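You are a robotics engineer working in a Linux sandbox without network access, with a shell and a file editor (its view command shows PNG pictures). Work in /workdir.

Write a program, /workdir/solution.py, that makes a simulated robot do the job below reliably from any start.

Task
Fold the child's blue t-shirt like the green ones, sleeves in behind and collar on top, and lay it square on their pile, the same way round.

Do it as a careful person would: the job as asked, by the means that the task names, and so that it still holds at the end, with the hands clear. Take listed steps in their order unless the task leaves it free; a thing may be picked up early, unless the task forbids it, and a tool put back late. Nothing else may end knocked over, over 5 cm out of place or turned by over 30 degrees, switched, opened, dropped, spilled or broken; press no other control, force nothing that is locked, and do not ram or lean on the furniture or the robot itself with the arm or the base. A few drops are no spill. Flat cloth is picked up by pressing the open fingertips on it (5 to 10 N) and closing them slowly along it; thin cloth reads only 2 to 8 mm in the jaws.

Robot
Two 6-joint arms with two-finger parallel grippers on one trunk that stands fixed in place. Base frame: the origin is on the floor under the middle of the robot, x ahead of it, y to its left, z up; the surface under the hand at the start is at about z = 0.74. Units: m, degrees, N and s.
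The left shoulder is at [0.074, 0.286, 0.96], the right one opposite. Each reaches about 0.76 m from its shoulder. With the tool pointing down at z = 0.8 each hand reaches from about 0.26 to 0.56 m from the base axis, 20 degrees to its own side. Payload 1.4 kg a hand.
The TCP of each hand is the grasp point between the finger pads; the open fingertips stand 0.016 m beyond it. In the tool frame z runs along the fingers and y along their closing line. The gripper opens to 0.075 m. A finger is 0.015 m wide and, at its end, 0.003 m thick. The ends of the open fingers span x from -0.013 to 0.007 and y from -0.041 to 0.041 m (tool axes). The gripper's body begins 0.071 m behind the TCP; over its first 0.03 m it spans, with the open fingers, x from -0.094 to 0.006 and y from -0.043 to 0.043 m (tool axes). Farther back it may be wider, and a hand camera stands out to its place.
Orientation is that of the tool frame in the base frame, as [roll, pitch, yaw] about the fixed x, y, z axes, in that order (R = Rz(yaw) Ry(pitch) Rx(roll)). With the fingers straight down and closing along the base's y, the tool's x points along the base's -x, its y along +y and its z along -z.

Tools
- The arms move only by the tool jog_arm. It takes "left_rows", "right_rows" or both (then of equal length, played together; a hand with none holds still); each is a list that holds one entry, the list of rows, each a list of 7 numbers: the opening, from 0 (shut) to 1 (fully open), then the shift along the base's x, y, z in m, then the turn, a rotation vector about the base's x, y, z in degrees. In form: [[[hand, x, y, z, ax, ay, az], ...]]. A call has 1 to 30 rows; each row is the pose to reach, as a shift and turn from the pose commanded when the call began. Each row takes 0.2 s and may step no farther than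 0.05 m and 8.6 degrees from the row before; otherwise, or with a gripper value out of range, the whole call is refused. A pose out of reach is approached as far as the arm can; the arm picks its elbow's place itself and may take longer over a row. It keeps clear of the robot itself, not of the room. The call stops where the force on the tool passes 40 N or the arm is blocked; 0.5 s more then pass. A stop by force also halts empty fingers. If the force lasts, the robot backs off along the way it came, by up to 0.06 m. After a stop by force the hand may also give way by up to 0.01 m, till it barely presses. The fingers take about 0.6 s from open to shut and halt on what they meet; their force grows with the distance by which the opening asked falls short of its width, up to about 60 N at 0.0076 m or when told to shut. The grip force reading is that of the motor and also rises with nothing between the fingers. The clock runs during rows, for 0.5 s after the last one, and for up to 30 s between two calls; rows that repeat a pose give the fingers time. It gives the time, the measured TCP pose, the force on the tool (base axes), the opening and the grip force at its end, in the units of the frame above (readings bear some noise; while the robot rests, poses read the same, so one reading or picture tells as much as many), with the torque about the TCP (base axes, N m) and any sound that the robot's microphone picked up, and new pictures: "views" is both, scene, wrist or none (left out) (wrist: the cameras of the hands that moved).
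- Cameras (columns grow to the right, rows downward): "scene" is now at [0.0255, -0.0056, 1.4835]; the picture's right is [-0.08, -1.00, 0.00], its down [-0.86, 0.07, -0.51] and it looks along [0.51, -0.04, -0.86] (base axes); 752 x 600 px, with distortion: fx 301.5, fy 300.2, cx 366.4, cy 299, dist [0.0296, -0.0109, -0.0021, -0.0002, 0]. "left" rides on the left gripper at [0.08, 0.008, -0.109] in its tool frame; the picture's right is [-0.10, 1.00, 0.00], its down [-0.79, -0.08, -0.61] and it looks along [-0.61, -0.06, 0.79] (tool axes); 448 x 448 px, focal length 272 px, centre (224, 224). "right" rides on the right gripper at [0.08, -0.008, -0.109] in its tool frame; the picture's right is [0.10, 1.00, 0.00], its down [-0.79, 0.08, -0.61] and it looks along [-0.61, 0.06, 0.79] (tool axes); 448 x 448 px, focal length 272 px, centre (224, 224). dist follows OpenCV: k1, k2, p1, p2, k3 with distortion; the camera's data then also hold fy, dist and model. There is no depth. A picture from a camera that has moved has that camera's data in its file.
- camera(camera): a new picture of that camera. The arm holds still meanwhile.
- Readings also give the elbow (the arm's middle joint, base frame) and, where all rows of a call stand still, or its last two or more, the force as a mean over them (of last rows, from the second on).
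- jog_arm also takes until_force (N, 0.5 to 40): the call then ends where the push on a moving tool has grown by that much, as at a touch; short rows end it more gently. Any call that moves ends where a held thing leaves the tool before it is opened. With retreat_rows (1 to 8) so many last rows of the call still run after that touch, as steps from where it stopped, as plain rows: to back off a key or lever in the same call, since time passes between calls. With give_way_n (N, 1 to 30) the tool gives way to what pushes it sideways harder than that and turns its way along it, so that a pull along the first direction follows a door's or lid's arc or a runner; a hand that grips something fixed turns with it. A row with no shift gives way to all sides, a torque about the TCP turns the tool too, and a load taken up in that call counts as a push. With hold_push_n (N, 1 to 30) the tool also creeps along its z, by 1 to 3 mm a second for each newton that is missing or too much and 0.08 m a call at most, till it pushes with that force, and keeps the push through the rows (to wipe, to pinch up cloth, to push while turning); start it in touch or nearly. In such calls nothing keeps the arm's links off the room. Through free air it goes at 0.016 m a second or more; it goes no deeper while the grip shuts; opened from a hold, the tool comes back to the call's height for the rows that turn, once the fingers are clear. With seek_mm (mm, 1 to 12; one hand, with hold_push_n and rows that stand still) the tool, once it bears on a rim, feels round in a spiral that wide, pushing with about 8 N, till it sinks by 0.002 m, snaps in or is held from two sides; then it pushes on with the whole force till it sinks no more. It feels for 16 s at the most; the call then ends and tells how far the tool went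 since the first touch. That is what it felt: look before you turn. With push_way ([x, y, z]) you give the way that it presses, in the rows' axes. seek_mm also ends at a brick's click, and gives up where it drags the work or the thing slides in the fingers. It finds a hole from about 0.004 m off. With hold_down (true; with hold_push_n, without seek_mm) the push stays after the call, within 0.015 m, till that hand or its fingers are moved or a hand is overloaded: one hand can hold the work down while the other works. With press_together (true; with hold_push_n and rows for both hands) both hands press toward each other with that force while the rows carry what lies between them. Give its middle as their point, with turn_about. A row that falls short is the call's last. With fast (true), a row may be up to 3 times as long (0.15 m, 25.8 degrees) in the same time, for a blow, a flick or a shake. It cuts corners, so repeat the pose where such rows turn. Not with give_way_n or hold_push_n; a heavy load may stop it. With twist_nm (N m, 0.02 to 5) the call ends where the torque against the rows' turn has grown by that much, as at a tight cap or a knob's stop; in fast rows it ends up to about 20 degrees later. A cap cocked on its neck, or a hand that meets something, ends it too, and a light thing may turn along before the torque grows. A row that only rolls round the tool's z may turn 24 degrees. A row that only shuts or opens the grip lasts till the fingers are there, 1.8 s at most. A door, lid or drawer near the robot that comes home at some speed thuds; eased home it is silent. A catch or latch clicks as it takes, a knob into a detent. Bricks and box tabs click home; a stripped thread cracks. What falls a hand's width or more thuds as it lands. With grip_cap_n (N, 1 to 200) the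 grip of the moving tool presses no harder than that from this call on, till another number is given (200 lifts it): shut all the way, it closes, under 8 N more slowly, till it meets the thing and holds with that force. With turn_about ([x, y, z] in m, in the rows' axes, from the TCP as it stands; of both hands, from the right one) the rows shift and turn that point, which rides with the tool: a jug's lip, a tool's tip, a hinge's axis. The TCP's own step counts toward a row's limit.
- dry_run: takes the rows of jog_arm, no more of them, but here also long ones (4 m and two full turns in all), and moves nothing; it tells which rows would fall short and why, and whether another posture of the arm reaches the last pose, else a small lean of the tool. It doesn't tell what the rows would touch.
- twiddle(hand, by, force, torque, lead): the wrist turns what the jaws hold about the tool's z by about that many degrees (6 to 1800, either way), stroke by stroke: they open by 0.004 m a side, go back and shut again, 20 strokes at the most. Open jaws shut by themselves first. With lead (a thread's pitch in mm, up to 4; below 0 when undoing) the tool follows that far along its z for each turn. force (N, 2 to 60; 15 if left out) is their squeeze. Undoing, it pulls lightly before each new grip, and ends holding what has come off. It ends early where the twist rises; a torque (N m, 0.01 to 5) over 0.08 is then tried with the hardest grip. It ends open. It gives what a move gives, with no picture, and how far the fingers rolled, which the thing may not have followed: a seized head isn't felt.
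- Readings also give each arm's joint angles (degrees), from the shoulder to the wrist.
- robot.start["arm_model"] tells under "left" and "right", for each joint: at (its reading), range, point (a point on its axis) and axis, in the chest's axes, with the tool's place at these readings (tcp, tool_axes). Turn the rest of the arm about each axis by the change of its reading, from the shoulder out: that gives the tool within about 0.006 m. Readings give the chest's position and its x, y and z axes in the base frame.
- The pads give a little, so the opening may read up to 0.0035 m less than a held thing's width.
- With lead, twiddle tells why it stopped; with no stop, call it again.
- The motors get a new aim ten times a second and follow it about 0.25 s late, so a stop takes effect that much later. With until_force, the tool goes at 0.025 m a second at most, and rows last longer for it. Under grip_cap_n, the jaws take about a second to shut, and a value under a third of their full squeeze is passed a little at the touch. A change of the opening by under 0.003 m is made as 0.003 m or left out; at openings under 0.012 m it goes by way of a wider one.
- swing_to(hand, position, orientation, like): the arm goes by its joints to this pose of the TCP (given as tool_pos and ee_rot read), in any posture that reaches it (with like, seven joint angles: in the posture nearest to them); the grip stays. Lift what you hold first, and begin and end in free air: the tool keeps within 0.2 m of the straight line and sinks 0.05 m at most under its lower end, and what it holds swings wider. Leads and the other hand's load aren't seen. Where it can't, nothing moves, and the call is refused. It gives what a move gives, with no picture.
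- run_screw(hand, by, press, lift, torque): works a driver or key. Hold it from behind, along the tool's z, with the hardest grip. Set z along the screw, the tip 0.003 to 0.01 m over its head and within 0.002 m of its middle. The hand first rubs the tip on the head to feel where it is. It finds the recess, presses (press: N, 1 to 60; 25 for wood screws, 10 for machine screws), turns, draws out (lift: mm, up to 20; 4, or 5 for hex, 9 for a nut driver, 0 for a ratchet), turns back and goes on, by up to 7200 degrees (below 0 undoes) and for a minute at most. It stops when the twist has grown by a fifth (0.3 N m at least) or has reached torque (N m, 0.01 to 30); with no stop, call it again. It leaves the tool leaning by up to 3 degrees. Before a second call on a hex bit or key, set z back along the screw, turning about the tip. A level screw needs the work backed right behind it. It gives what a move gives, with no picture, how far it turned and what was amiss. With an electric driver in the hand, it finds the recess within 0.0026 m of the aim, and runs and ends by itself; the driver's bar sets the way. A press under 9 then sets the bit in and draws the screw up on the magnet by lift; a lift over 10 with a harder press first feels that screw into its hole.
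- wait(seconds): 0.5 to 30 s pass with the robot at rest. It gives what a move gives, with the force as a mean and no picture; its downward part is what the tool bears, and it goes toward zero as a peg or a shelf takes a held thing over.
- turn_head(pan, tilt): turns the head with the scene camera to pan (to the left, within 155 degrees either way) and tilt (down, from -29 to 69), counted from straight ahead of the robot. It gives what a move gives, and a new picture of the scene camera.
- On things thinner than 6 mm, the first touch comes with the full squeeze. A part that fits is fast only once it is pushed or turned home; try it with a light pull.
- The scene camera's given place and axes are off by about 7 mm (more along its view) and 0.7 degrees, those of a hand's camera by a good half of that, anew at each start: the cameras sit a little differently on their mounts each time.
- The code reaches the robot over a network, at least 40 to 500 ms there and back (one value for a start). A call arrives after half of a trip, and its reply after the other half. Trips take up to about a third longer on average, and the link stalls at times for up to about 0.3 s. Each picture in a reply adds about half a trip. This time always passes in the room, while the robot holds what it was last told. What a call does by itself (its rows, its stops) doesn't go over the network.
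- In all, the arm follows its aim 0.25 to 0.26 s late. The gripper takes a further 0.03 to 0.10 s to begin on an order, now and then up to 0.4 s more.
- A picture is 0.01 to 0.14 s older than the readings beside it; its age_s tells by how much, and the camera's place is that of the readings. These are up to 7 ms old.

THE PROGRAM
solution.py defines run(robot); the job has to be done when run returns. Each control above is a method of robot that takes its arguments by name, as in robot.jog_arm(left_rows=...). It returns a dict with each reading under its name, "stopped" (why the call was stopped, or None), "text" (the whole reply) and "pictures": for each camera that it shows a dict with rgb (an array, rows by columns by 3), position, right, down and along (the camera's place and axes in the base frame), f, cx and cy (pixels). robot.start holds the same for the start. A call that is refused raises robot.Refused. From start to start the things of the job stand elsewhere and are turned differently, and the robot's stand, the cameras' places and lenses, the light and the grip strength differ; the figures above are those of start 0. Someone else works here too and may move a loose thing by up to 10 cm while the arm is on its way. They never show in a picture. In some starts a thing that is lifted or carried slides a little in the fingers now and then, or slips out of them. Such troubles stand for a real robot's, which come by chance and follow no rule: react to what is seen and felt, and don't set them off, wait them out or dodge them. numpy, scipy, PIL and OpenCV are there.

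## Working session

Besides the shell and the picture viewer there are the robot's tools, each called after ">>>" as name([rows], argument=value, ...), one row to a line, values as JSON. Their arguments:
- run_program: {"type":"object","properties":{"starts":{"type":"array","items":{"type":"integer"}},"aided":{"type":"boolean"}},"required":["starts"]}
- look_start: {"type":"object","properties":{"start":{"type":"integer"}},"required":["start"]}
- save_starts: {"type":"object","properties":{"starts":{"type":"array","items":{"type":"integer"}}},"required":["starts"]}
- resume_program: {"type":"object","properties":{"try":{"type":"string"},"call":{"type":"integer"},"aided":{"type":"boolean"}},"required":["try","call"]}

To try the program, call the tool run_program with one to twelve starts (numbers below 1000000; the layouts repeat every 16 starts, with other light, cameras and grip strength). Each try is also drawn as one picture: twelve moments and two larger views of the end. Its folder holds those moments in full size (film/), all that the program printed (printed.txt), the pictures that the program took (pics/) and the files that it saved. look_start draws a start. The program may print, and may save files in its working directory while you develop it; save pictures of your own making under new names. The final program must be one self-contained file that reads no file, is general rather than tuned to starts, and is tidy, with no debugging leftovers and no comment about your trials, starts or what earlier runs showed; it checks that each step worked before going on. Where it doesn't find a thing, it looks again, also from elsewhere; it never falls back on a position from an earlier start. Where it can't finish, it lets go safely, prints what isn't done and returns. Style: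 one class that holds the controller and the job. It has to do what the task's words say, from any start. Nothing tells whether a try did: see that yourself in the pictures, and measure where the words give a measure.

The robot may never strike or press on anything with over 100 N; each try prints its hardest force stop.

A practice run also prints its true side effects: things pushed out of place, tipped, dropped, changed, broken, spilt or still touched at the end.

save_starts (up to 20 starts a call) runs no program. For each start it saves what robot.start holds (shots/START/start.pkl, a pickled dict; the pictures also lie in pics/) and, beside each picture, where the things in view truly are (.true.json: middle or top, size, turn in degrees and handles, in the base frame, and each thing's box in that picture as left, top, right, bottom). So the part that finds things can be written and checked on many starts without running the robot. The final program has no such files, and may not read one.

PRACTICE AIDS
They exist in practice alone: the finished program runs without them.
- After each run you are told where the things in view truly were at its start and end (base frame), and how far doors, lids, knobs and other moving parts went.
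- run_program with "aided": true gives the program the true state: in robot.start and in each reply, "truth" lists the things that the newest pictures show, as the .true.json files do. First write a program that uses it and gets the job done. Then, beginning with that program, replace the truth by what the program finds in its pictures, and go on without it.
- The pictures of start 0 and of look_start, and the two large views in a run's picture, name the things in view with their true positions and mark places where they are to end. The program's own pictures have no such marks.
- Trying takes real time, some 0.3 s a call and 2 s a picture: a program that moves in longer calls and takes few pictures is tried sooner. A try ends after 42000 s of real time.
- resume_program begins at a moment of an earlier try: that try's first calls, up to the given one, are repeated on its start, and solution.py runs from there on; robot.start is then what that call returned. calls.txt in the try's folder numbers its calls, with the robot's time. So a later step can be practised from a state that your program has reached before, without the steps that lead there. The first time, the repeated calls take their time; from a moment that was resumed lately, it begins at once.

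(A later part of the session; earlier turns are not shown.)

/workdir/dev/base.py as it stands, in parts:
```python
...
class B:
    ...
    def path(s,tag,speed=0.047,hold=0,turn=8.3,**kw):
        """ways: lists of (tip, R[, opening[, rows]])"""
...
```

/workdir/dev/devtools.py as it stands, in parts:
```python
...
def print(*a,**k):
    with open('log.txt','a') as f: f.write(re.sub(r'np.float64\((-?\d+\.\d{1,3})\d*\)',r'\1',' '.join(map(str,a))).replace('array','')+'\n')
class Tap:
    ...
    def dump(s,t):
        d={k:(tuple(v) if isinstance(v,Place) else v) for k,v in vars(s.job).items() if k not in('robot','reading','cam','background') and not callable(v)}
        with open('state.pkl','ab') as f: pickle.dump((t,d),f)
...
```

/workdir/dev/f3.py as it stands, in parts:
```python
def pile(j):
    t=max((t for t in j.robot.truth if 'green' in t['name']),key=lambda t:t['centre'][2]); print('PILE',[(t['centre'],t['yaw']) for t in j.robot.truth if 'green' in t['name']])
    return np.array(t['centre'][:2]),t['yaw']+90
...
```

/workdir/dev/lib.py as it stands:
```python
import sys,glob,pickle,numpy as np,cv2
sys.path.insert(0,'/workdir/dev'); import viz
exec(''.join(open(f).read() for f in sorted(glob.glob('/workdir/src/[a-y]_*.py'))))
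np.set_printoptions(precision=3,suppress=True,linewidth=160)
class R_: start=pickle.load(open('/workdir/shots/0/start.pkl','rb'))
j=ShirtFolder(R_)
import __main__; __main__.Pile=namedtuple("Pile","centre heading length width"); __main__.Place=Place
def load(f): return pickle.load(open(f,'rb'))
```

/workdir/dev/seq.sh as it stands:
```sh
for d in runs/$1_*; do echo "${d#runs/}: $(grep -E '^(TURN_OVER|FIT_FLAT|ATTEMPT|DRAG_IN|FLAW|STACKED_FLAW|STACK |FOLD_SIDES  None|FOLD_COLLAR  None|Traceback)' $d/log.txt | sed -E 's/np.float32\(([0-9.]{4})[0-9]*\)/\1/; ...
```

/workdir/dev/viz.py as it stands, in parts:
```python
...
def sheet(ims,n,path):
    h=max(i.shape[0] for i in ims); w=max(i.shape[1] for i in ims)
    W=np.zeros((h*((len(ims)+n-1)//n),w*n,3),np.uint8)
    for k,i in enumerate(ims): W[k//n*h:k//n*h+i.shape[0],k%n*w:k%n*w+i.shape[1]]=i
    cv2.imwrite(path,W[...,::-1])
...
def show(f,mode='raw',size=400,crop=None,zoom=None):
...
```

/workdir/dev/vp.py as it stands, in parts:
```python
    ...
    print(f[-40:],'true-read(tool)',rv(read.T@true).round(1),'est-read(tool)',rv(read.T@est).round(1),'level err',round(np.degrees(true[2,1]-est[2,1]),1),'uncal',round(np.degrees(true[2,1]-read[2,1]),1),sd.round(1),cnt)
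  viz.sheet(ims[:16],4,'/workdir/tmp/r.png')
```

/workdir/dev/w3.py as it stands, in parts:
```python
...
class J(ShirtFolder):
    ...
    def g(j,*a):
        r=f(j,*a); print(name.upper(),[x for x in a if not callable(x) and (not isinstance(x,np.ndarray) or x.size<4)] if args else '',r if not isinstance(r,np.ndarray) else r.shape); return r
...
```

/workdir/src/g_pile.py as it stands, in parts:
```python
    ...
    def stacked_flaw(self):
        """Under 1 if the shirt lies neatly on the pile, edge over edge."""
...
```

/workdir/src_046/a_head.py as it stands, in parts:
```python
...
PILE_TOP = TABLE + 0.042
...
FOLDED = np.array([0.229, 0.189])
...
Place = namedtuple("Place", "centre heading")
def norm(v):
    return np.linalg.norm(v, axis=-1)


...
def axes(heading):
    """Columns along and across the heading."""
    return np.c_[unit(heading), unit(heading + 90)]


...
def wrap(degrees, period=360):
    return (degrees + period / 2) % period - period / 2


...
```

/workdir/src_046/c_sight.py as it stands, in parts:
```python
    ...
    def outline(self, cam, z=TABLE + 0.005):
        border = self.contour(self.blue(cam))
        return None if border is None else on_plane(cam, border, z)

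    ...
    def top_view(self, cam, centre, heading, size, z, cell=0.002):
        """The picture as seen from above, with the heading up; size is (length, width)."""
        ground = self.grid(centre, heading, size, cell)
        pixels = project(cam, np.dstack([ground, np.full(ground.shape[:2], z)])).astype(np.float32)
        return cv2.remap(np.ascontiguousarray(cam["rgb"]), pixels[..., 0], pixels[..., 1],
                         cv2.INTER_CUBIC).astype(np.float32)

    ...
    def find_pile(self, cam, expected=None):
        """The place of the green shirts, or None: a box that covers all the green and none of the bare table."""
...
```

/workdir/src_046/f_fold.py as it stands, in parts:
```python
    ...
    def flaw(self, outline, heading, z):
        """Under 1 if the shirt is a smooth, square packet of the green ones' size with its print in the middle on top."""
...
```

```bash
cd /workdir; grep -H "STOP=" runs/04[0-9]_*/log.txt | cut -c1-260 | head -30; grep -H -A1 "^PUSH_PILE" runs/04[2345]_*/log.txt | grep PUSH | wc -l; ls runs | grep "^04[345]" | tr '\n' ' '
```

```text
runs/042_start83/log.txt:push_pile<g t=372.5 w=2992 STOP=stopped in row 7 (right hand): the force on the tool passed its limit at 58 N (the readings are from after the stop); the commanded pose is now the measured one |r [ 0.362 -0.276  0.748] e[-33 -13 -87] F
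runs/042_start83/log.txt:push_pile<g t=384.0 w=3012 STOP=stopped in row 7 (right hand): the force on the tool passed its limit at 62 N (the readings are from after the stop); the commanded pose is now the measured one |r [ 0.358 -0.279  0.747] e[-37 -17 -88] F
runs/042_start83/log.txt:push_pile<g t=395.6 w=3024 STOP=stopped in row 6 (right hand): the force on the tool passed its limit at 49 N (the readings are from after the stop); the commanded pose is now the measured one |r [ 0.361 -0.278  0.748] e[-34 -15 -87] F
runs/042_start83/log.txt:push_pile<g t=407.4 w=3045 STOP=stopped in row 7 (right hand): the force on the tool passed its limit at 58 N (the readings are from after the stop); the commanded pose is now the measured one |r [ 0.362 -0.276  0.747] e[-33 -13 -88] F
runs/042_start83/log.txt:push_pile<g t=419.1 w=3066 STOP=stopped in row 6 (right hand): the force on the tool passed its limit at 40 N (the readings are from after the stop); the commanded pose is now the measured one |r [ 0.361 -0.277  0.748] e[-34 -14 -87] F
runs/042_start83/log.txt:push_pile<g t=430.7 w=3078 STOP=stopped in row 6 (right hand): the force on the tool passed its limit at 45 N (the readings are from after the stop); the commanded pose is now the measured one |r [ 0.36  -0.277  0.748] e[-35 -14 -87] F
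runs/042_start83/log.txt:push_pile<g t=442.4 w=3090 STOP=stopped in row 6 (right hand): the force on the tool passed its limit at 43 N (the readings are from after the stop); the commanded pose is now the measured one |r [ 0.36  -0.277  0.748] e[-35 -15 -87] F
runs/042_start83/log.txt:push_pile<g t=455.1 w=3104 STOP=stopped in row 6 (right hand): the force on the tool passed its limit at 40 N (the readings are from after the stop); the commanded pose is now the measured one |r [ 0.359 -0.279  0.748] e[-35 -16 -87] F
runs/042_start83/log.txt:push_pile<g t=466.6 w=3116 STOP=stopped in row 7 (right hand): the force on the tool passed its limit at 60 N (the readings are from after the stop); the commanded pose is now the measured one |r [ 0.361 -0.277  0.747] e[-34 -14 -88] F
runs/042_start83/log.txt:push_pile<g t=478.4 w=3128 STOP=stopped in row 6 (right hand): the force on the tool passed its limit at 50 N (the readings are from after the stop); the commanded pose is now the measured one |r [ 0.362 -0.277  0.748] e[-33 -14 -87] F
runs/042_start83/log.txt:push_pile<g t=489.7 w=3140 STOP=stopped in row 6 (right hand): the force on the tool passed its limit at 40 N (the readings are from after the stop); the commanded pose is now the measured one |r [ 0.361 -0.28   0.748] e[-34 -16 -87] F
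runs/042_start83/log.txt:push_pile<g t=501.6 w=3162 STOP=stopped in row 7 (right hand): the force on the tool passed its limit at 64 N (the readings are from after the stop); the commanded pose is now the measured one |r [ 0.362 -0.277  0.748] e[-32 -14 -87] F
runs/042_start83/log.txt:push_pile<g t=513.2 w=3182 STOP=stopped in row 6 (right hand): the force on the tool passed its limit at 50 N (the readings are from after the stop); the commanded pose is now the measured one |r [ 0.36  -0.281  0.748] e[-35 -18 -87] F
runs/042_start83/log.txt:push_pile<g t=524.5 w=3193 STOP=stopped in row 6 (right hand): the force on the tool passed its limit at 40 N (the readings are from after the stop); the commanded pose is now the measured one |r [ 0.36  -0.277  0.748] e[-34 -14 -87] F
runs/042_start83/log.txt:push_pile<g t=536.5 w=3209 STOP=stopped in row 7 (right hand): the force on the tool passed its limit at 57 N (the readings are from after the stop); the commanded pose is now the measured one |r [ 0.359 -0.277  0.746] e[-36 -14 -89] F
runs/043_start21/log.txt:slide_pile<g t=128.5 w=431 STOP=stopped in row 3 (left hand): the force on the tool passed its limit at 40 N (the readings are from after the stop); the commanded pose is now the measured one |l [0.503 0.54  0.783] e[ 99 345 -39] F[-1 
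runs/043_start21/log.txt:push_pile<g t=182.9 w=497 STOP=stopped in row 23 (left hand): the force on the tool passed its limit at 75 N (the readings are from after the stop); the commanded pose is now the measured one |l [0.339 0.178 0.758] e[ 14 -15 -66] F[ 0 
runs/043_start85/log.txt:slide_pile<g t=497.9 w=1094 STOP=stopped in row 3 (left hand): the force on the tool passed its limit at 40 N (the readings are from after the stop); the commanded pose is now the measured one |l [0.526 0.526 0.783] e[139 335 -39] F[-2
runs/043_start85/log.txt:push_pile<g t=608.7 w=1229 STOP=stopped in row 17 (left hand): the force on the tool passed its limit at 40 N (the readings are from after the stop); the commanded pose is now the measured one |l [0.404 0.054 0.752] e[-133   98  -72] F
runs/043_start94/log.txt:run<<module> t=92.1 w=263 STOP=stopped in row 5 (right hand): the force on the tool passed its limit at 88 N (the readings are from after the stop); the commanded pose is now the measured one |r [ 0.44  -0.009  0.88 ] e[-250   -9   80]
129
043_start17 043_start21 043_start28 043_start81 043_start83 043_start85 043_start93 043_start94 044_start73 044_start82 044_start94 045_start21 045_start81 045_start94 
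```

```bash
cd /workdir; bash dev/seq.sh 042; cat dev/end.py; cat dev/mock.py | head -60
```

```text
042_start80:  - turned laid[0.696] f0.81 stack:True f0.89 s0.89 |A 0.89|
042_start81:  - - - - turned laid[0.857] f1.01 stack:False |A -| - - turned laid[0.910] f1.42 stack:False |A -|
042_start82:  - turned laid[0.79] f0.65 stack:True f0.68 s0.68 |A 0.68|
042_start83:  - turned laid[0.767] f0.79 stack:True f0.88 s0.88 |A 0.88|
042_start84:  - - turned laid[0.60] f0.56 stack:True f0.69 s0.69 |A 0.69|
042_start85:  - - - laid[2.214] laid[1.221] - - - turned laid[0.64] f1.06 stack:False |A -| - - - - - - laid[1.767] - laid[1.254] - |A -|
042_start86:  - turned laid[0.776] f0.88 stack:True f0.80 s0.80 |A 0.80|
042_start88:  - turned laid[0.50] f0.56 stack:True f0.69 s0.69 |A 0.69|
042_start89:  - turned laid[1.142] laid[0.749] f1.24 |A -| - - - laid[1.535] laid[0.74] f2.18 stack:True f1.59 s1.59 |A 1.59|
042_start93:  - - turned laid[1.249] laid[1.339] laid[1.321] - laid[0.821] f0.76 stack:False |A -| drag - - laid[9.686] - laid[0.803] f0.62 stack:True f1.10 s1.10 |A 1.10|
042_start94:  - turned laid[1.16] laid[1.339] laid[1.499] - - laid[1.107] f0.95 stack:True f0.53 s0.53 |A 0.53|
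042_start95:  - turned laid[0.61] f0.78 stack:True f0.75 s0.75 |A 0.75|
"""end.py RUN: the true end states"""
import sys,glob; exec(open('/workdir/dev/lib.py').read())
for d in sorted(glob.glob(f'/workdir/runs/{sys.argv[1]}_*')):
    F=sorted(glob.glob(d+'/p*scene*.pkl'))
    if not F: continue
    c0,c=load(F[0]),load(F[-1])
    G0=[t for t in c0['truth'] if 'green' in t['name']]; G=[t for t in c['truth'] if 'green' in t['name']]; B=[t for t in c['truth'] if 'blue' in t['name']]
    if not G or not B: print(d[-7:],'no truth'); continue
    B=B[0]; g=G[0]; A=axes(g['yaw']+90); loc=lambda P:np.round((np.array(P)[...,:2]-g['centre'][:2])@A*1000).astype(int).tolist()
    print(d[-7:],'corners',sorted(loc(B['corners'])),'neck',loc(B['neck']),'ctr',loc(B['centre']),'top',B['top_z'],B['lies_open'],'| greens',[(round(float(norm(np.array(a['centre'][:2])-b['centre'][:2]))*1000),wrap(a['yaw']-b['yaw'])) for a,b in zip(G,G0)],'low',loc(G[-1]['centre']),G[-1]['yaw']-g['yaw'])
"""Kinematic stand-in for the robot: checks rows and reach, replays saved pictures."""
import sys,os,pickle,glob,importlib.util,numpy as np
from scipy.spatial.transform import Rotation as Rot
sys.path.insert(0,'/workdir/dev'); import base
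class Robot:
    class Refused(Exception): pass
    def __init__(s,start,pics):
        s.start=pickle.load(open(f'/workdir/shots/{start}/start.pkl','rb')); s.st=dict(s.start); s.pics=pics; s.k=0; s.calls=0
    def jog_arm(s,fast=False,**kw):
        s.st=dict(s.st,text='t: 0',stopped=None); s.calls+=1
        assert len({len(kw[k][0]) for k in kw if k.endswith('rows') and k!='retreat_rows'})==1
        for h in('left','right'):
            if h+'_rows' not in kw: continue
            rows=np.array(kw[h+'_rows'][0]); assert 1<=len(rows)<=30 and np.isfinite(rows).all(); m=3 if fast else 1
            p=np.array(s.st[h+'_tool_pos']); R=Rot.from_euler('xyz',s.st[h+'_ee_rot'],degrees=True); q=np.zeros(7); worst=(9,)
            for r in rows:
                assert 0<=r[0]<=1 and np.linalg.norm(r[1:4]-q[1:4])<=0.05*m and (Rot.from_rotvec(r[4:],degrees=True)*Rot.from_rotvec(q[4:],degrees=True).inv()).magnitude()<=np.radians(8.6*m),r
                q=r; RR=(Rot.from_rotvec(r[4:],degrees=True)*R); t=p+r[1:4]+RR.as_matrix()@base.TIP
                worst=min(worst,(base.slack(h,t,RR.as_matrix()),tuple(t.round(3).tolist()),tuple(base.joints(h,t,RR.as_matrix())[0].round().tolist())))
            if worst[0]<-1: print('call',s.calls,h,'OUT OF REACH',worst)
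            s.st[h+'_tool_pos']=list(p+q[1:4]); s.st[h+'_ee_rot']=list(RR.as_euler('xyz',degrees=True)); s.st[h+'_gripper_width']=max(q[0]*0.075,0.004)
        s.st['t']+=0.2*len(rows)+0.7
        return s.st
    def turn_head(s,**k): return dict(s.st,**s.camera('scene'))
    def dry_run(s,**k): return {'text':'every row is in reach'}
    def wait(s,seconds): return s.st
    def camera(s,camera):
        c=s.pics(s,camera)
        return {'stopped':None,'text':'t: 0','truth':c.get('truth',[]),'pictures':{camera:c}}
def load():
    os.makedirs('/workdir/tmp/mock',exist_ok=True); os.chdir('/workdir/tmp/mock')
    for f in glob.glob('*'): os.remove(f)
    sp=importlib.util.spec_from_file_location('sol','/workdir/solution.py'); m=importlib.util.module_from_spec(sp); sp.loader.exec_module(m); return m
```

```bash
cd /workdir; cat > dev/after.py <<'EOF'
"""after.py RUN: flaw in the last picture"""
import sys,glob; exec(open('/workdir/dev/lib.py').read()); ims=[]
for d in sorted(glob.glob(f'/workdir/runs/{sys.argv[1]}_*')):
    f=sorted(glob.glob(d+'/p*scene*.pkl'))[-1]; c=load(f); j.cam=c; j.pile=Place(*c['pile'][:2]); j.pile=j.find_pile(c,j.pile) or j.pile
    O=j.outline(c,PILE_TOP+0.012); local=(O-j.pile.centre)@axes(j.pile.heading); edges=np.r_[local.max(axis=0),-local.min(axis=0)]-np.tile(FOLDED/2,2)
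    print(d[-8:],round(float(j.stacked_flaw()),2),round(float(j.flaw(O,j.pile.heading,PILE_TOP)),2),(edges*1000).round(),j.pile.centre,round(j.pile.heading),[(t['centre'][:2],t['yaw']+90) for t in c['truth'] if 'green' in t['name']])
    im=np.ascontiguousarray(j.top_view(c,*j.pile,(0.36,0.36),PILE_TOP+0.012,0.0009).clip(0,255).astype(np.uint8)); cv2.putText(im,d[-8:],(3,12),0,.5,(255,0,0),1); ims.append(im)
viz.sheet(ims,4,'/workdir/tmp/r.png')
EOF
python dev/after.py 042; python dev/end.py 042
```

```text
_start80 1.27 1.09 [-20.  23.  15.  -6.] [ 0.521 -0.511] 17 [([0.507, -0.499], 18.0), ([0.511, -0.494], 16.0)]
_start81 30.41 1.14 [ 547.  125. -574. -109.] [ 0.145 -0.589] 31 [([0.137, -0.625], -44.0), ([0.138, -0.622], -47.0)]
_start82 1.16 0.93 [-9. 21.  5.  1.] [ 0.499 -0.501] 11 [([0.487, -0.484], 12.0), ([0.496, -0.476], 9.0)]
_start83 0.76 0.76 [-15.   9.  10. -10.] [ 0.511 -0.322] 0 [([0.507, -0.312], 0.0), ([0.507, -0.311], -3.0)]
_start84 0.88 0.85 [-22.  14.  16.  -0.] [ 0.497 -0.298] 2 []
_start85 7.95 4.59 [-60.  55. 143.  92.] [ 0.716 -0.039] 117 []
_start86 0.99 0.85 [-21.  18.  17.  -3.] [ 0.502 -0.413] -9 [([0.493, -0.405], -11.0), ([0.492, -0.406], -14.0)]
_start88 1.29 1.29 [-20.  23.  20.   3.] [ 0.51 -0.51] 0 [([0.498, -0.492], 1.0), ([0.499, -0.49], -2.0)]
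_start89 1.65 1.07 [  0.  30. -15.  -7.] [ 0.47  -0.393] 7 [([0.454, -0.38], 6.0), ([0.481, -0.365], 4.0)]
_start93 1.27 1.08 [-20.  23.   8.   3.] [ 0.552 -0.211] 24 []
_start94 0.74 0.64 [-6.  5. 13. 11.] [ 0.439 -0.482] 14 [([0.438, -0.455], 17.0), ([0.436, -0.452], 12.0)]
_start95 1.42 1.42 [-9. 23. 16.  2.] [ 0.517 -0.495] 21 [([0.499, -0.475], 21.0), ([0.498, -0.473], 19.0)]
start80 corners [[-104, 79], [-103, -98], [95, 94], [101, -90]] neck [108, 6] ctr [-10, -5] top 0.817 0.29 | greens [(14, 4.0), (16, 4.0)] low [5, 4] -2.0
start81 corners [[-84, 543], [-7, 730], [110, 494], [148, 677]] neck [62, 701] ctr [37, 603] top 0.784 0.28 | greens [(0, 0.0), (0, 0.0)] low [-1, 3] -3.0
start82 corners [[-93, -99], [-92, 94], [108, 97], [110, -95]] neck [120, 8] ctr [4, 2] top 0.816 0.3 | greens [(10, 3.0), (2, 3.0)] low [10, 6] -3.0
start83 corners [[-114, 81], [-104, -89], [91, 90], [103, -68]] neck [102, 17] ctr [-15, 3] top 0.817 0.26 | greens [] low [0, 1] -3.0
start84 no truth
start85 no truth
start86 corners [[-117, -91], [-113, 99], [76, 95], [87, -92]] neck [94, -4] ctr [-26, -4] top 0.816 0.29 | greens [(14, 7.0), (11, 6.0)] low [-1, -1] -3.0
start88 corners [[-113, 96], [-111, -101], [90, -93], [91, 96]] neck [103, 0] ctr [-18, 0] top 0.815 0.3 | greens [(5, 3.0), (4, 2.0)] low [1, 2] -3.0
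start89 corners [[-74, 107], [-72, -80], [105, 112], [128, -81]] neck [128, 40] ctr [20, 12] top 0.816 0.29 | greens [(13, 2.0), (19, 3.0)] low [28, 12] -2.0
start93 no truth
start94 corners [[-118, 58], [-102, -115], [90, -108], [95, 67]] neck [105, -11] ctr [-16, -25] top 0.814 0.29 | greens [(17, 4.0), (13, 2.0)] low [-1, 3] -5.0
start95 corners [[-112, 90], [-101, -96], [84, 98], [93, -98]] neck [107, 6] ctr [-12, -1] top 0.817 0.3 | greens [(4, 3.0), (8, 3.0)] low [0, 2] -2.0
```

View /workdir/tmp/r.png

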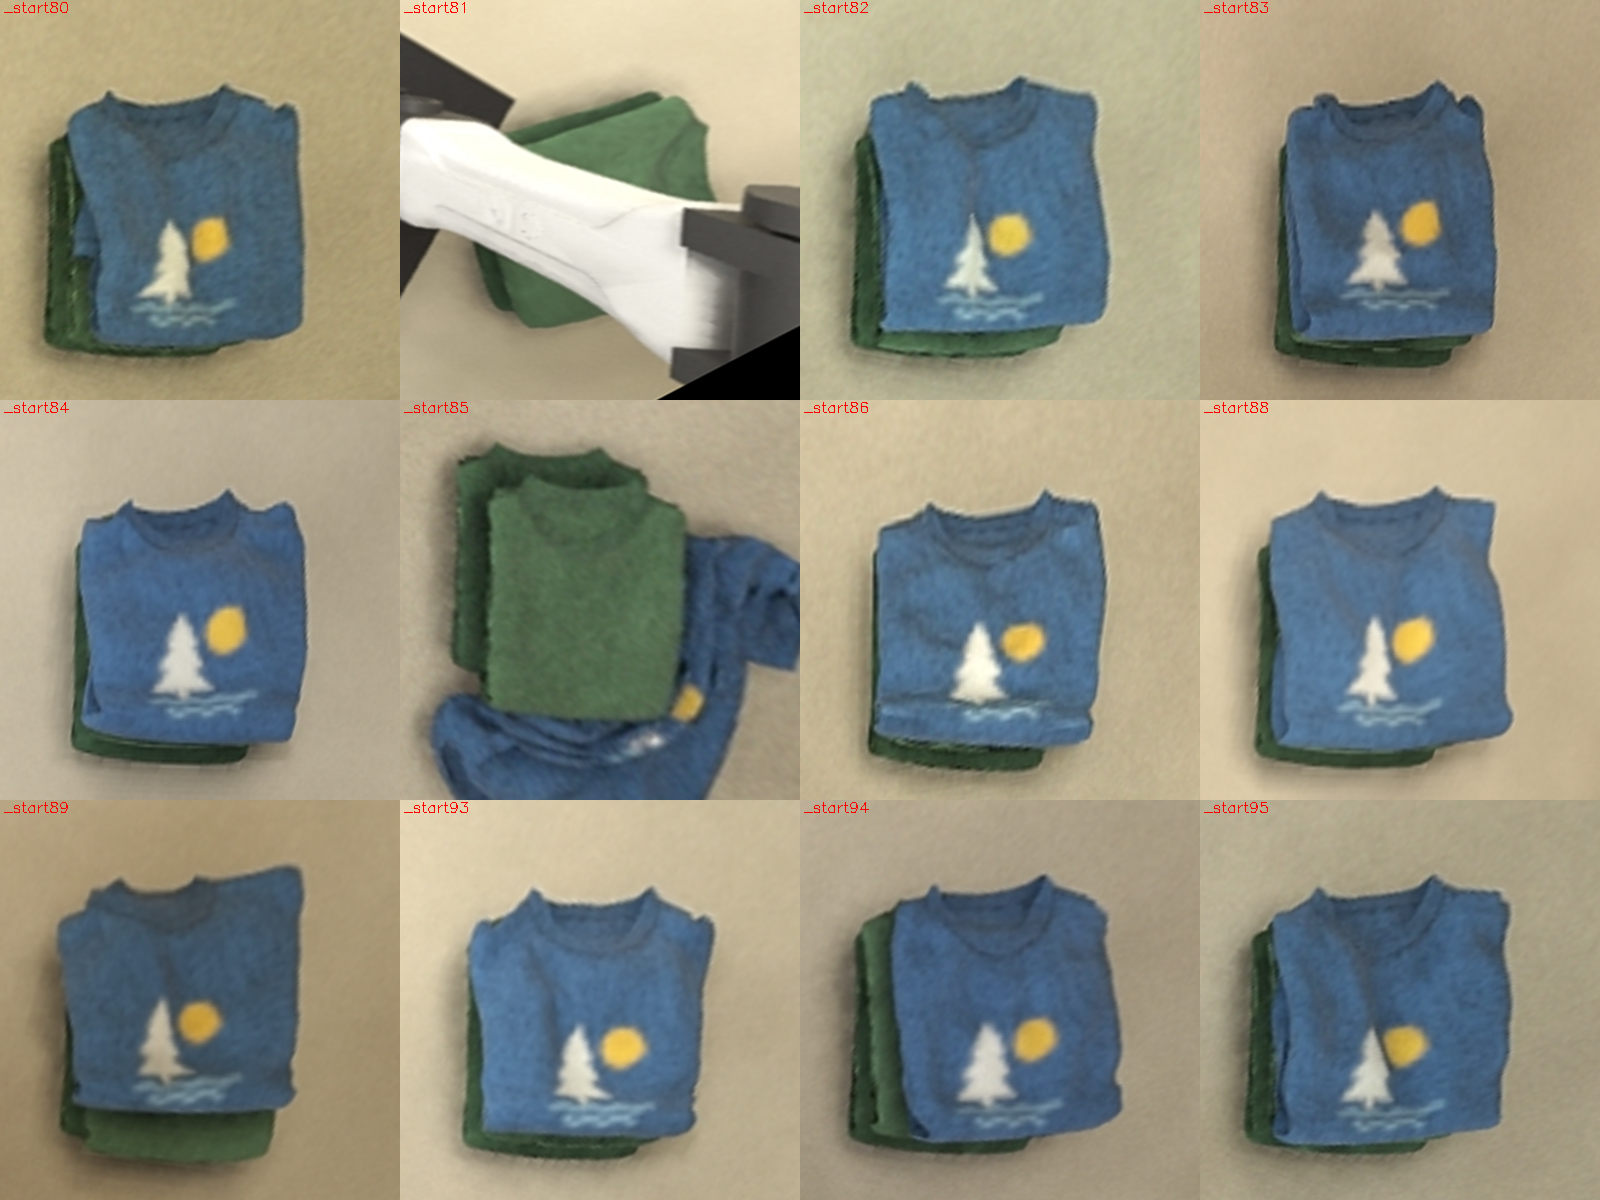

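```bash
cd /workdir; grep -A40 "^FETCH_PILE" runs/042_start94/log.txt | cut -c1-290 | tail -32; python - <<'EOF'
exec(open('dev/lib.py').read())
c=load(sorted(glob.glob('runs/042_start94/p*scene*.pkl'))[-1]); print(c['truth'])
c=load(sorted(glob.glob('runs/042_start88/p*scene*.pkl'))[-1]); print(c['truth'])
EOF
```

```text
FLAW  0.534156
STACKED_FLAW  0.534156
   pic77 truth [[0.427, -0.012, 0.787], [0.429, -0.024, 0.8], [0.384, -0.042, 0.791], [0.363, -0.025, 0.81], [0.475, 0.009, 0.783]] 0.28 0.817 []
SIGHT_PILE  Place(centre=([ 0.375, -0.005]), heading=2.528)
push_pile<g t=502.9 w=4336 |r [0.366 0.131 0.82 ] e[-2  0  5] F[ -8 -12   0] w74.5
push_pile<g t=510.2 w=4421 |r [ 0.392 -0.37   0.745] e[-7  5  0] F[-3  2  0] w74.5
push_pile<g t=512.4 w=4425 |r [ 0.386 -0.345  0.835] e[-8  2  0] F[-1 -1 -3] w74.5
PUSH_PILE [Place(centre=([ 0.419, -0.475]), heading=12.185)] Place(centre=([ 0.419, -0.475]), heading=10.254)
rest<sight_pile t=517.8 w=4429 |r [ 0.196 -0.549  0.98 ] e[-4  1  0] F[-2  5 -3] w74.5
   pic79 truth [[0.5, -0.469, 0.787], [0.505, -0.479, 0.799], [0.466, -0.509, 0.791], [0.442, -0.499, 0.81], [0.541, -0.436, 0.783]] 0.28 0.817 [([0.438, -0.455], 17.0), ([0.436, -0.452], 12.0)]
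SIGHT_PILE  Place(centre=([ 0.438, -0.482]), heading=14.245)
RETURN_PILE  True
ATTEMPT  0.534156
   pic80 truth [[0.5, -0.469, 0.787], [0.505, -0.479, 0.799], [0.466, -0.509, 0.791], [0.442, -0.499, 0.81], [0.541, -0.436, 0.783]] 0.28 0.817 [([0.438, -0.455], 17.0), ([0.436, -0.452], 12.0)]
SIGHT_PILE  Place(centre=([ 0.438, -0.482]), heading=14.392)
RETURN_PILE  True
END Place(centre=([ 0.438, -0.482]), heading=14.392) Place(centre=([ 0.419, -0.475]), heading=12.185)
   pic81 truth [[0.5, -0.469, 0.787], [0.505, -0.479, 0.799], [0.466, -0.509, 0.791], [0.442, -0.499, 0.81], [0.541, -0.436, 0.783]] 0.28 0.817 [([0.438, -0.455], 17.0), ([0.436, -0.452], 12.0)]
views<after t=522.6 w=4435 |r [ 0.382 -0.286  0.795] e[-6  1  5] F[0 0 3] w74.5
   pic82 truth [[0.5, -0.469, 0.787], [0.505, -0.479, 0.799], [0.466, -0.509, 0.791], [0.442, -0.499, 0.81], [0.541, -0.436, 0.783]] 0.28 0.817 [([0.438, -0.455], 17.0), ([0.436, -0.452], 12.0)]
views<after t=524.5 w=4437 |r [ 0.379 -0.286  0.922] e[-9  2  2] F[-3 -4 -2] w74.5
views<after t=528.4 w=4439 |r [ 0.375 -0.495  0.92 ] e[-5  2  0] F[-3  3 -1] w74.5
   pic83 truth [[0.5, -0.469, 0.787], [0.505, -0.479, 0.799], [0.466, -0.509, 0.791], [0.442, -0.499, 0.81], [0.541, -0.436, 0.783]] 0.28 0.817 [([0.438, -0.455], 17.0), ([0.436, -0.452], 12.0)]
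views<after t=529.8 w=4441 |r [ 0.375 -0.494  0.92 ] e[-5  2  0] F[-2  1 -1] w74.5
after<run t=536.6 w=4503 |r [ 0.478 -0.422  0.827] e[-4  0  3] F[ 8 -2  0] w44.6
after<run t=540.2 w=4540 |r [ 0.501 -0.51   0.842] e[-7  1  2] F[-11   6  -1] w44.6
views<after t=544.6 w=4544 |r [ 0.385 -0.287  0.791] e[-3  1  1] F[-4 -3  2] w74.5
   pic84 truth [[0.5, -0.469, 0.787], [0.505, -0.48, 0.795], [0.466, -0.51, 0.791], [0.441, -0.5, 0.803], [0.542, -0.435, 0.783]] 0.29 0.814 [([0.438, -0.455], 17.0), ([0.436, -0.452], 12.0)]
views<after t=546.5 w=4546 |r [ 0.381 -0.289  0.922] e[-7 -1  2] F[-1  0 -2] w74.5
views<after t=550.3 w=4549 |r [ 0.376 -0.495  0.922] e[-3  2  2] F[-2  2 -1] w74.5
   pic85 truth [[0.5, -0.469, 0.787], [0.505, -0.48, 0.795], [0.466, -0.51, 0.791], [0.441, -0.5, 0.803], [0.542, -0.435, 0.783]] 0.29 0.814 [([0.438, -0.455], 17.0), ([0.436, -0.452], 12.0)]
views<after t=551.7 w=4551 |r [ 0.376 -0.495  0.922] e[-3  2  2] F[-1  2  0] w74.5
[{'name': 'blue t-shirt', 'centre': [0.43, -0.484, 0.794], 'corners': [[0.374, -0.595, 0.791], [0.556, -0.532, 0.775], [0.509, -0.363, 0.788], [0.308, -0.434, 0.805]], 'top_z': 0.814, 'own_corners': [[0.5, -0.469, 0.787], [0.505, -0.48, 0.795], [0.466, -0.51, 0.791], [0.441, -0.5, 0.803]], 'lies_open': 0.29, 'neck': [0.542, -0.435, 0.783]}, {'name': 'folded green t-shirt', 'centre': [0.438, -0.455, 0.771], 'size': [0.189, 0.229, 0.021], 'yaw': -73.0, 'tilt': 0, 'foot_top_z': [0.761, 0.782]}, {'name': 'folded green t-shirt', 'centre': [0.436, -0.452, 0.75], 'size': [0.189, 0.229, 0.021], 'yaw': -78.0, 'tilt': 0, 'foot_top_z': [0.738, 0.762]}]
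[{'name': 'blue t-shirt', 'centre': [0.48, -0.492, 0.794], 'corners': [[0.389, -0.595, 0.799], [0.59, -0.583, 0.799], [0.587, -0.394, 0.782], [0.383, -0.398, 0.795]], 'top_z': 0.815, 'own_corners': [[0.552, -0.483, 0.792], [0.529, -0.49, 0.797], [0.517, -0.551, 0.793], [0.467, -0.471, 0.792]], 'lies_open': 0.3, 'neck': [0.601, -0.49, 0.784]}, {'name': 'folded green t-shirt', 'centre': [0.498, -0.492, 0.771], 'size': [0.189, 0.229, 0.021], 'yaw': -89.0, 'tilt': 0, 'foot_top_z': [0.761, 0.782]}, {'name': 'folded green t-shirt', 'centre': [0.499, -0.49, 0.75], 'size': [0.189, 0.229, 0.021], 'yaw': -92.0, 'tilt': 0, 'foot_top_z': [0.738, 0.762]}]
```

```bash
cd /workdir; grep -B6 -A10 "^FETCH_PILE" runs/042_start94/log.txt | cut -c1-290; python - <<'EOF'
import sys,glob; sys.path.insert(0,'dev'); import viz
ims=[viz.show(f,'raw',480,crop=(276,170,240)) for f in sorted(glob.glob('runs/042_start94/p07[2-7]*.pkl'))]
viz.sheet(ims,4,'tmp/r.png')
EOF
```

```text
slide_pile<g t=463.3 w=4046 |l [ 0.375 -0.012  0.804] e[-2 -3  2] F[ 6 -5  1] w74.7
slide_pile<g t=465.9 w=4051 |l [ 0.377 -0.006  0.78 ] e[  7 -11  10] F[ 4 -3  3] w74.7
SLIDE_PILE [Place(centre=([0.371, 0.001]), heading=-3.232)] Place(centre=([0.371, 0.001]), heading=-3.232)
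rest<sight_pile t=470.1 w=4055 |l [0.201 0.549 0.981] e[ 1 -1  1] F[-2 -6 -4] w74.7
   pic73 truth [[0.688, -0.014, 0.745], [0.694, -0.021, 0.762], [0.651, -0.039, 0.749], [0.629, -0.026, 0.77], [0.748, 0.007, 0.742]] 0.28 0.783 []
SIGHT_PILE  Place(centre=([ 0.375, -0.006]), heading=3.378)
FETCH_PILE  True
   pic74 truth [[0.688, -0.014, 0.745], [0.694, -0.021, 0.762], [0.651, -0.039, 0.749], [0.629, -0.026, 0.77], [0.748, 0.007, 0.742]] 0.28 0.783 []
pinch<draw_on t=476.5 w=4066 |l [0.548 0.059 0.764] e[3 1 4] F[-13   4   1] w52.9 |r [ 0.544 -0.08   0.762] e[ 7 -2  2] F[-2 -1  0] w52.9
pinch<draw_on t=480.1 w=4118 |l [0.55  0.056 0.75 ] e[17 -6 17] F[-4  1  3] w7.1 |r [ 0.547 -0.077  0.751] e[21  6 18] F[2 1 4] w8.5
draw_on<g t=484.3 w=4205 |l [0.278 0.054 0.797] e[ 5 -3  3] F[1 2 4] w7.1 |r [ 0.287 -0.08   0.798] e[6 3 4] F[ 0 -2  3] w8.0
let_go<draw_on t=495.2 w=4327 |l [0.202 0.547 0.979] e[ 2 -3 -1] F[2 3 1] w34.0 |r [ 0.207 -0.551  0.978] e[ 7 -1 -2] F[ 2 -1  1] w34.0
DRAW_ON  True
   pic76 truth [[0.427, -0.012, 0.787], [0.429, -0.024, 0.8], [0.384, -0.042, 0.791], [0.363, -0.025, 0.81], [0.475, 0.009, 0.783]] 0.28 0.817 []
STACK  True
FLAW  0.534156
STACKED_FLAW  0.534156
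```

View /workdir/tmp/r.png

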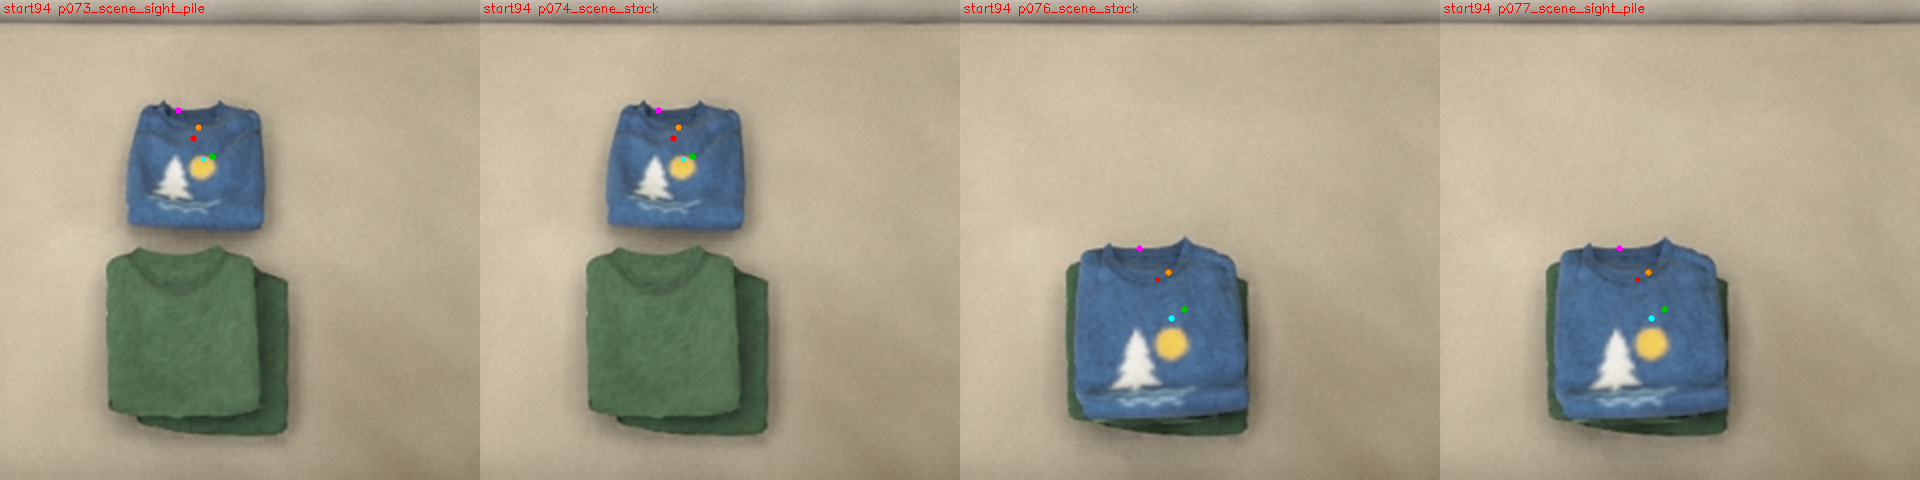

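```bash
cd /workdir; cat > dev/pile7.py <<'EOF'
exec(open('/workdir/dev/lib.py').read()); import os,inspect
if not os.path.exists('tmp/loaded.pkl'):
    S=[];seen=set()
    for f in sorted(glob.glob('runs/04[0-6]_*/p*scene*.pkl')):
        if not re.search('sight_pile|stack|end',f): continue
        c=load(f); G=sorted([t for t in c['truth'] if 'green' in t['name']],key=lambda t:-t['centre'][2]); B=[t for t in c['truth'] if 'blue' in t['name']]
        if len(G)<2 or not B or norm(np.array(G[0]['centre'][:2])-G[1]['centre'][:2])>0.013 or min(abs(t[1]) for t in c['tips'].values())<0.5 or G[0]['centre'][0]<0.3: continue
        key=(f[:14],tuple(G[0]['centre']))
        if key in seen: continue
        seen.add(key); d=norm(np.array(B[0]['centre'][:2])-G[0]['centre'][:2])
        if d<0.035 or d>0.25 and len(S)%3==0 or d>0.25 and np.random.rand()<0.15: S.append((f,d<0.035,np.array(G[0]['centre'][:2]),G[0]['yaw']+90))
    pickle.dump(S,open('tmp/loaded.pkl','wb'))
S=load('tmp/loaded.pkl'); src=''.join(open(f).read() for f in sorted(glob.glob('/workdir/src/[a-y]_*.py')))
for a,b in eval(sys.argv[1]):
    assert a in src; g={}; exec(src.replace(a,b),g); k=g['ShirtFolder'](R_)
    for loaded in(True,False):
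        E=[]
        for f,l,c0,h0 in [s for s in S if s[1]==loaded][:40]:
            c=load(f); p=k.find_pile(c,Place(c0+[0.01,-0.01],h0+3)); E.append([*((p.centre-c0)@axes(h0)*1000),wrap(p.heading-h0),c0[1]])
        E=np.array(E)
        for m in(E[:,3]<-0.2,E[:,3]>=-0.2):
            if m.any(): print(b[-50:],'loaded' if loaded else 'bare',m.sum(),np.median(E[m],axis=0).round(1),E[m].std(axis=0).round(1))
EOF
python dev/pile7.py "[('(TABLE + 0.002, PILE_TOP - 0.004)',s) for s in ('(TABLE + 0.002, PILE_TOP - 0.004)','(TABLE + 0.012, PILE_TOP - 0.008)','(TABLE + 0.012, PILE_TOP + (0.012 if self.is_loaded(cam,expected) else -0.008))')]"
```

```text
(TABLE + 0.002, PILE_TOP - 0.004) loaded 26 [  8.6 -13.4  -0.   -0.5] [5.1 7.6 1.5 0.1]
(TABLE + 0.002, PILE_TOP - 0.004) bare 20 [ 5.6 -3.9 -0.7 -0.4] [4.4 5.2 2.  0.1]
(TABLE + 0.002, PILE_TOP - 0.004) bare 6 [8.2 7.9 0.6 0.6] [3.5 3.5 1.  0.1]
(TABLE + 0.012, PILE_TOP - 0.008) loaded 26 [ 4.5 -8.4 -0.6 -0.5] [4.7 5.7 1.3 0.1]
(TABLE + 0.012, PILE_TOP - 0.008) bare 20 [ 0.6 -2.3 -0.7 -0.4] [5.  5.3 1.6 0.1]
(TABLE + 0.012, PILE_TOP - 0.008) bare 6 [2.1 6.2 1.2 0.6] [1.4 2.4 1.  0.1]
.012 if self.is_loaded(cam,expected) else -0.008)) loaded 26 [ 3.7 -6.8  0.4 -0.5] [4.6 6.1 1.7 0.1]
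.012 if self.is_loaded(cam,expected) else -0.008)) bare 20 [ 0.6 -2.3 -0.7 -0.4] [5.  5.3 1.6 0.1]
.012 if self.is_loaded(cam,expected) else -0.008)) bare 6 [2.1 6.2 1.2 0.6] [1.4 2.4 1.  0.1]
```

```bash
cd /workdir; python dev/pile7.py "[('(TABLE + 0.002, PILE_TOP - 0.004)',s) for s in ('(TABLE + 0.018, PILE_TOP - 0.008)','(TABLE + 0.015, PILE_TOP - 0.003)')]"
```

```text
(TABLE + 0.018, PILE_TOP - 0.008) loaded 26 [ 2.8 -5.6 -0.8 -0.5] [4.6 4.8 1.4 0.1]
(TABLE + 0.018, PILE_TOP - 0.008) bare 20 [-2.9 -0.1 -0.5 -0.4] [5.7 5.3 1.4 0.1]
(TABLE + 0.018, PILE_TOP - 0.008) bare 6 [-1.   4.8  0.9  0.6] [0.8 1.7 0.8 0.1]
(TABLE + 0.015, PILE_TOP - 0.003) loaded 26 [ 3.3 -7.  -0.4 -0.5] [4.6 5.2 1.3 0.1]
(TABLE + 0.015, PILE_TOP - 0.003) bare 20 [-2.1 -0.  -0.6 -0.4] [5.5 5.2 1.6 0.1]
(TABLE + 0.015, PILE_TOP - 0.003) bare 6 [-0.3  4.8  1.   0.6] [1.2 1.2 0.6 0.1]
```

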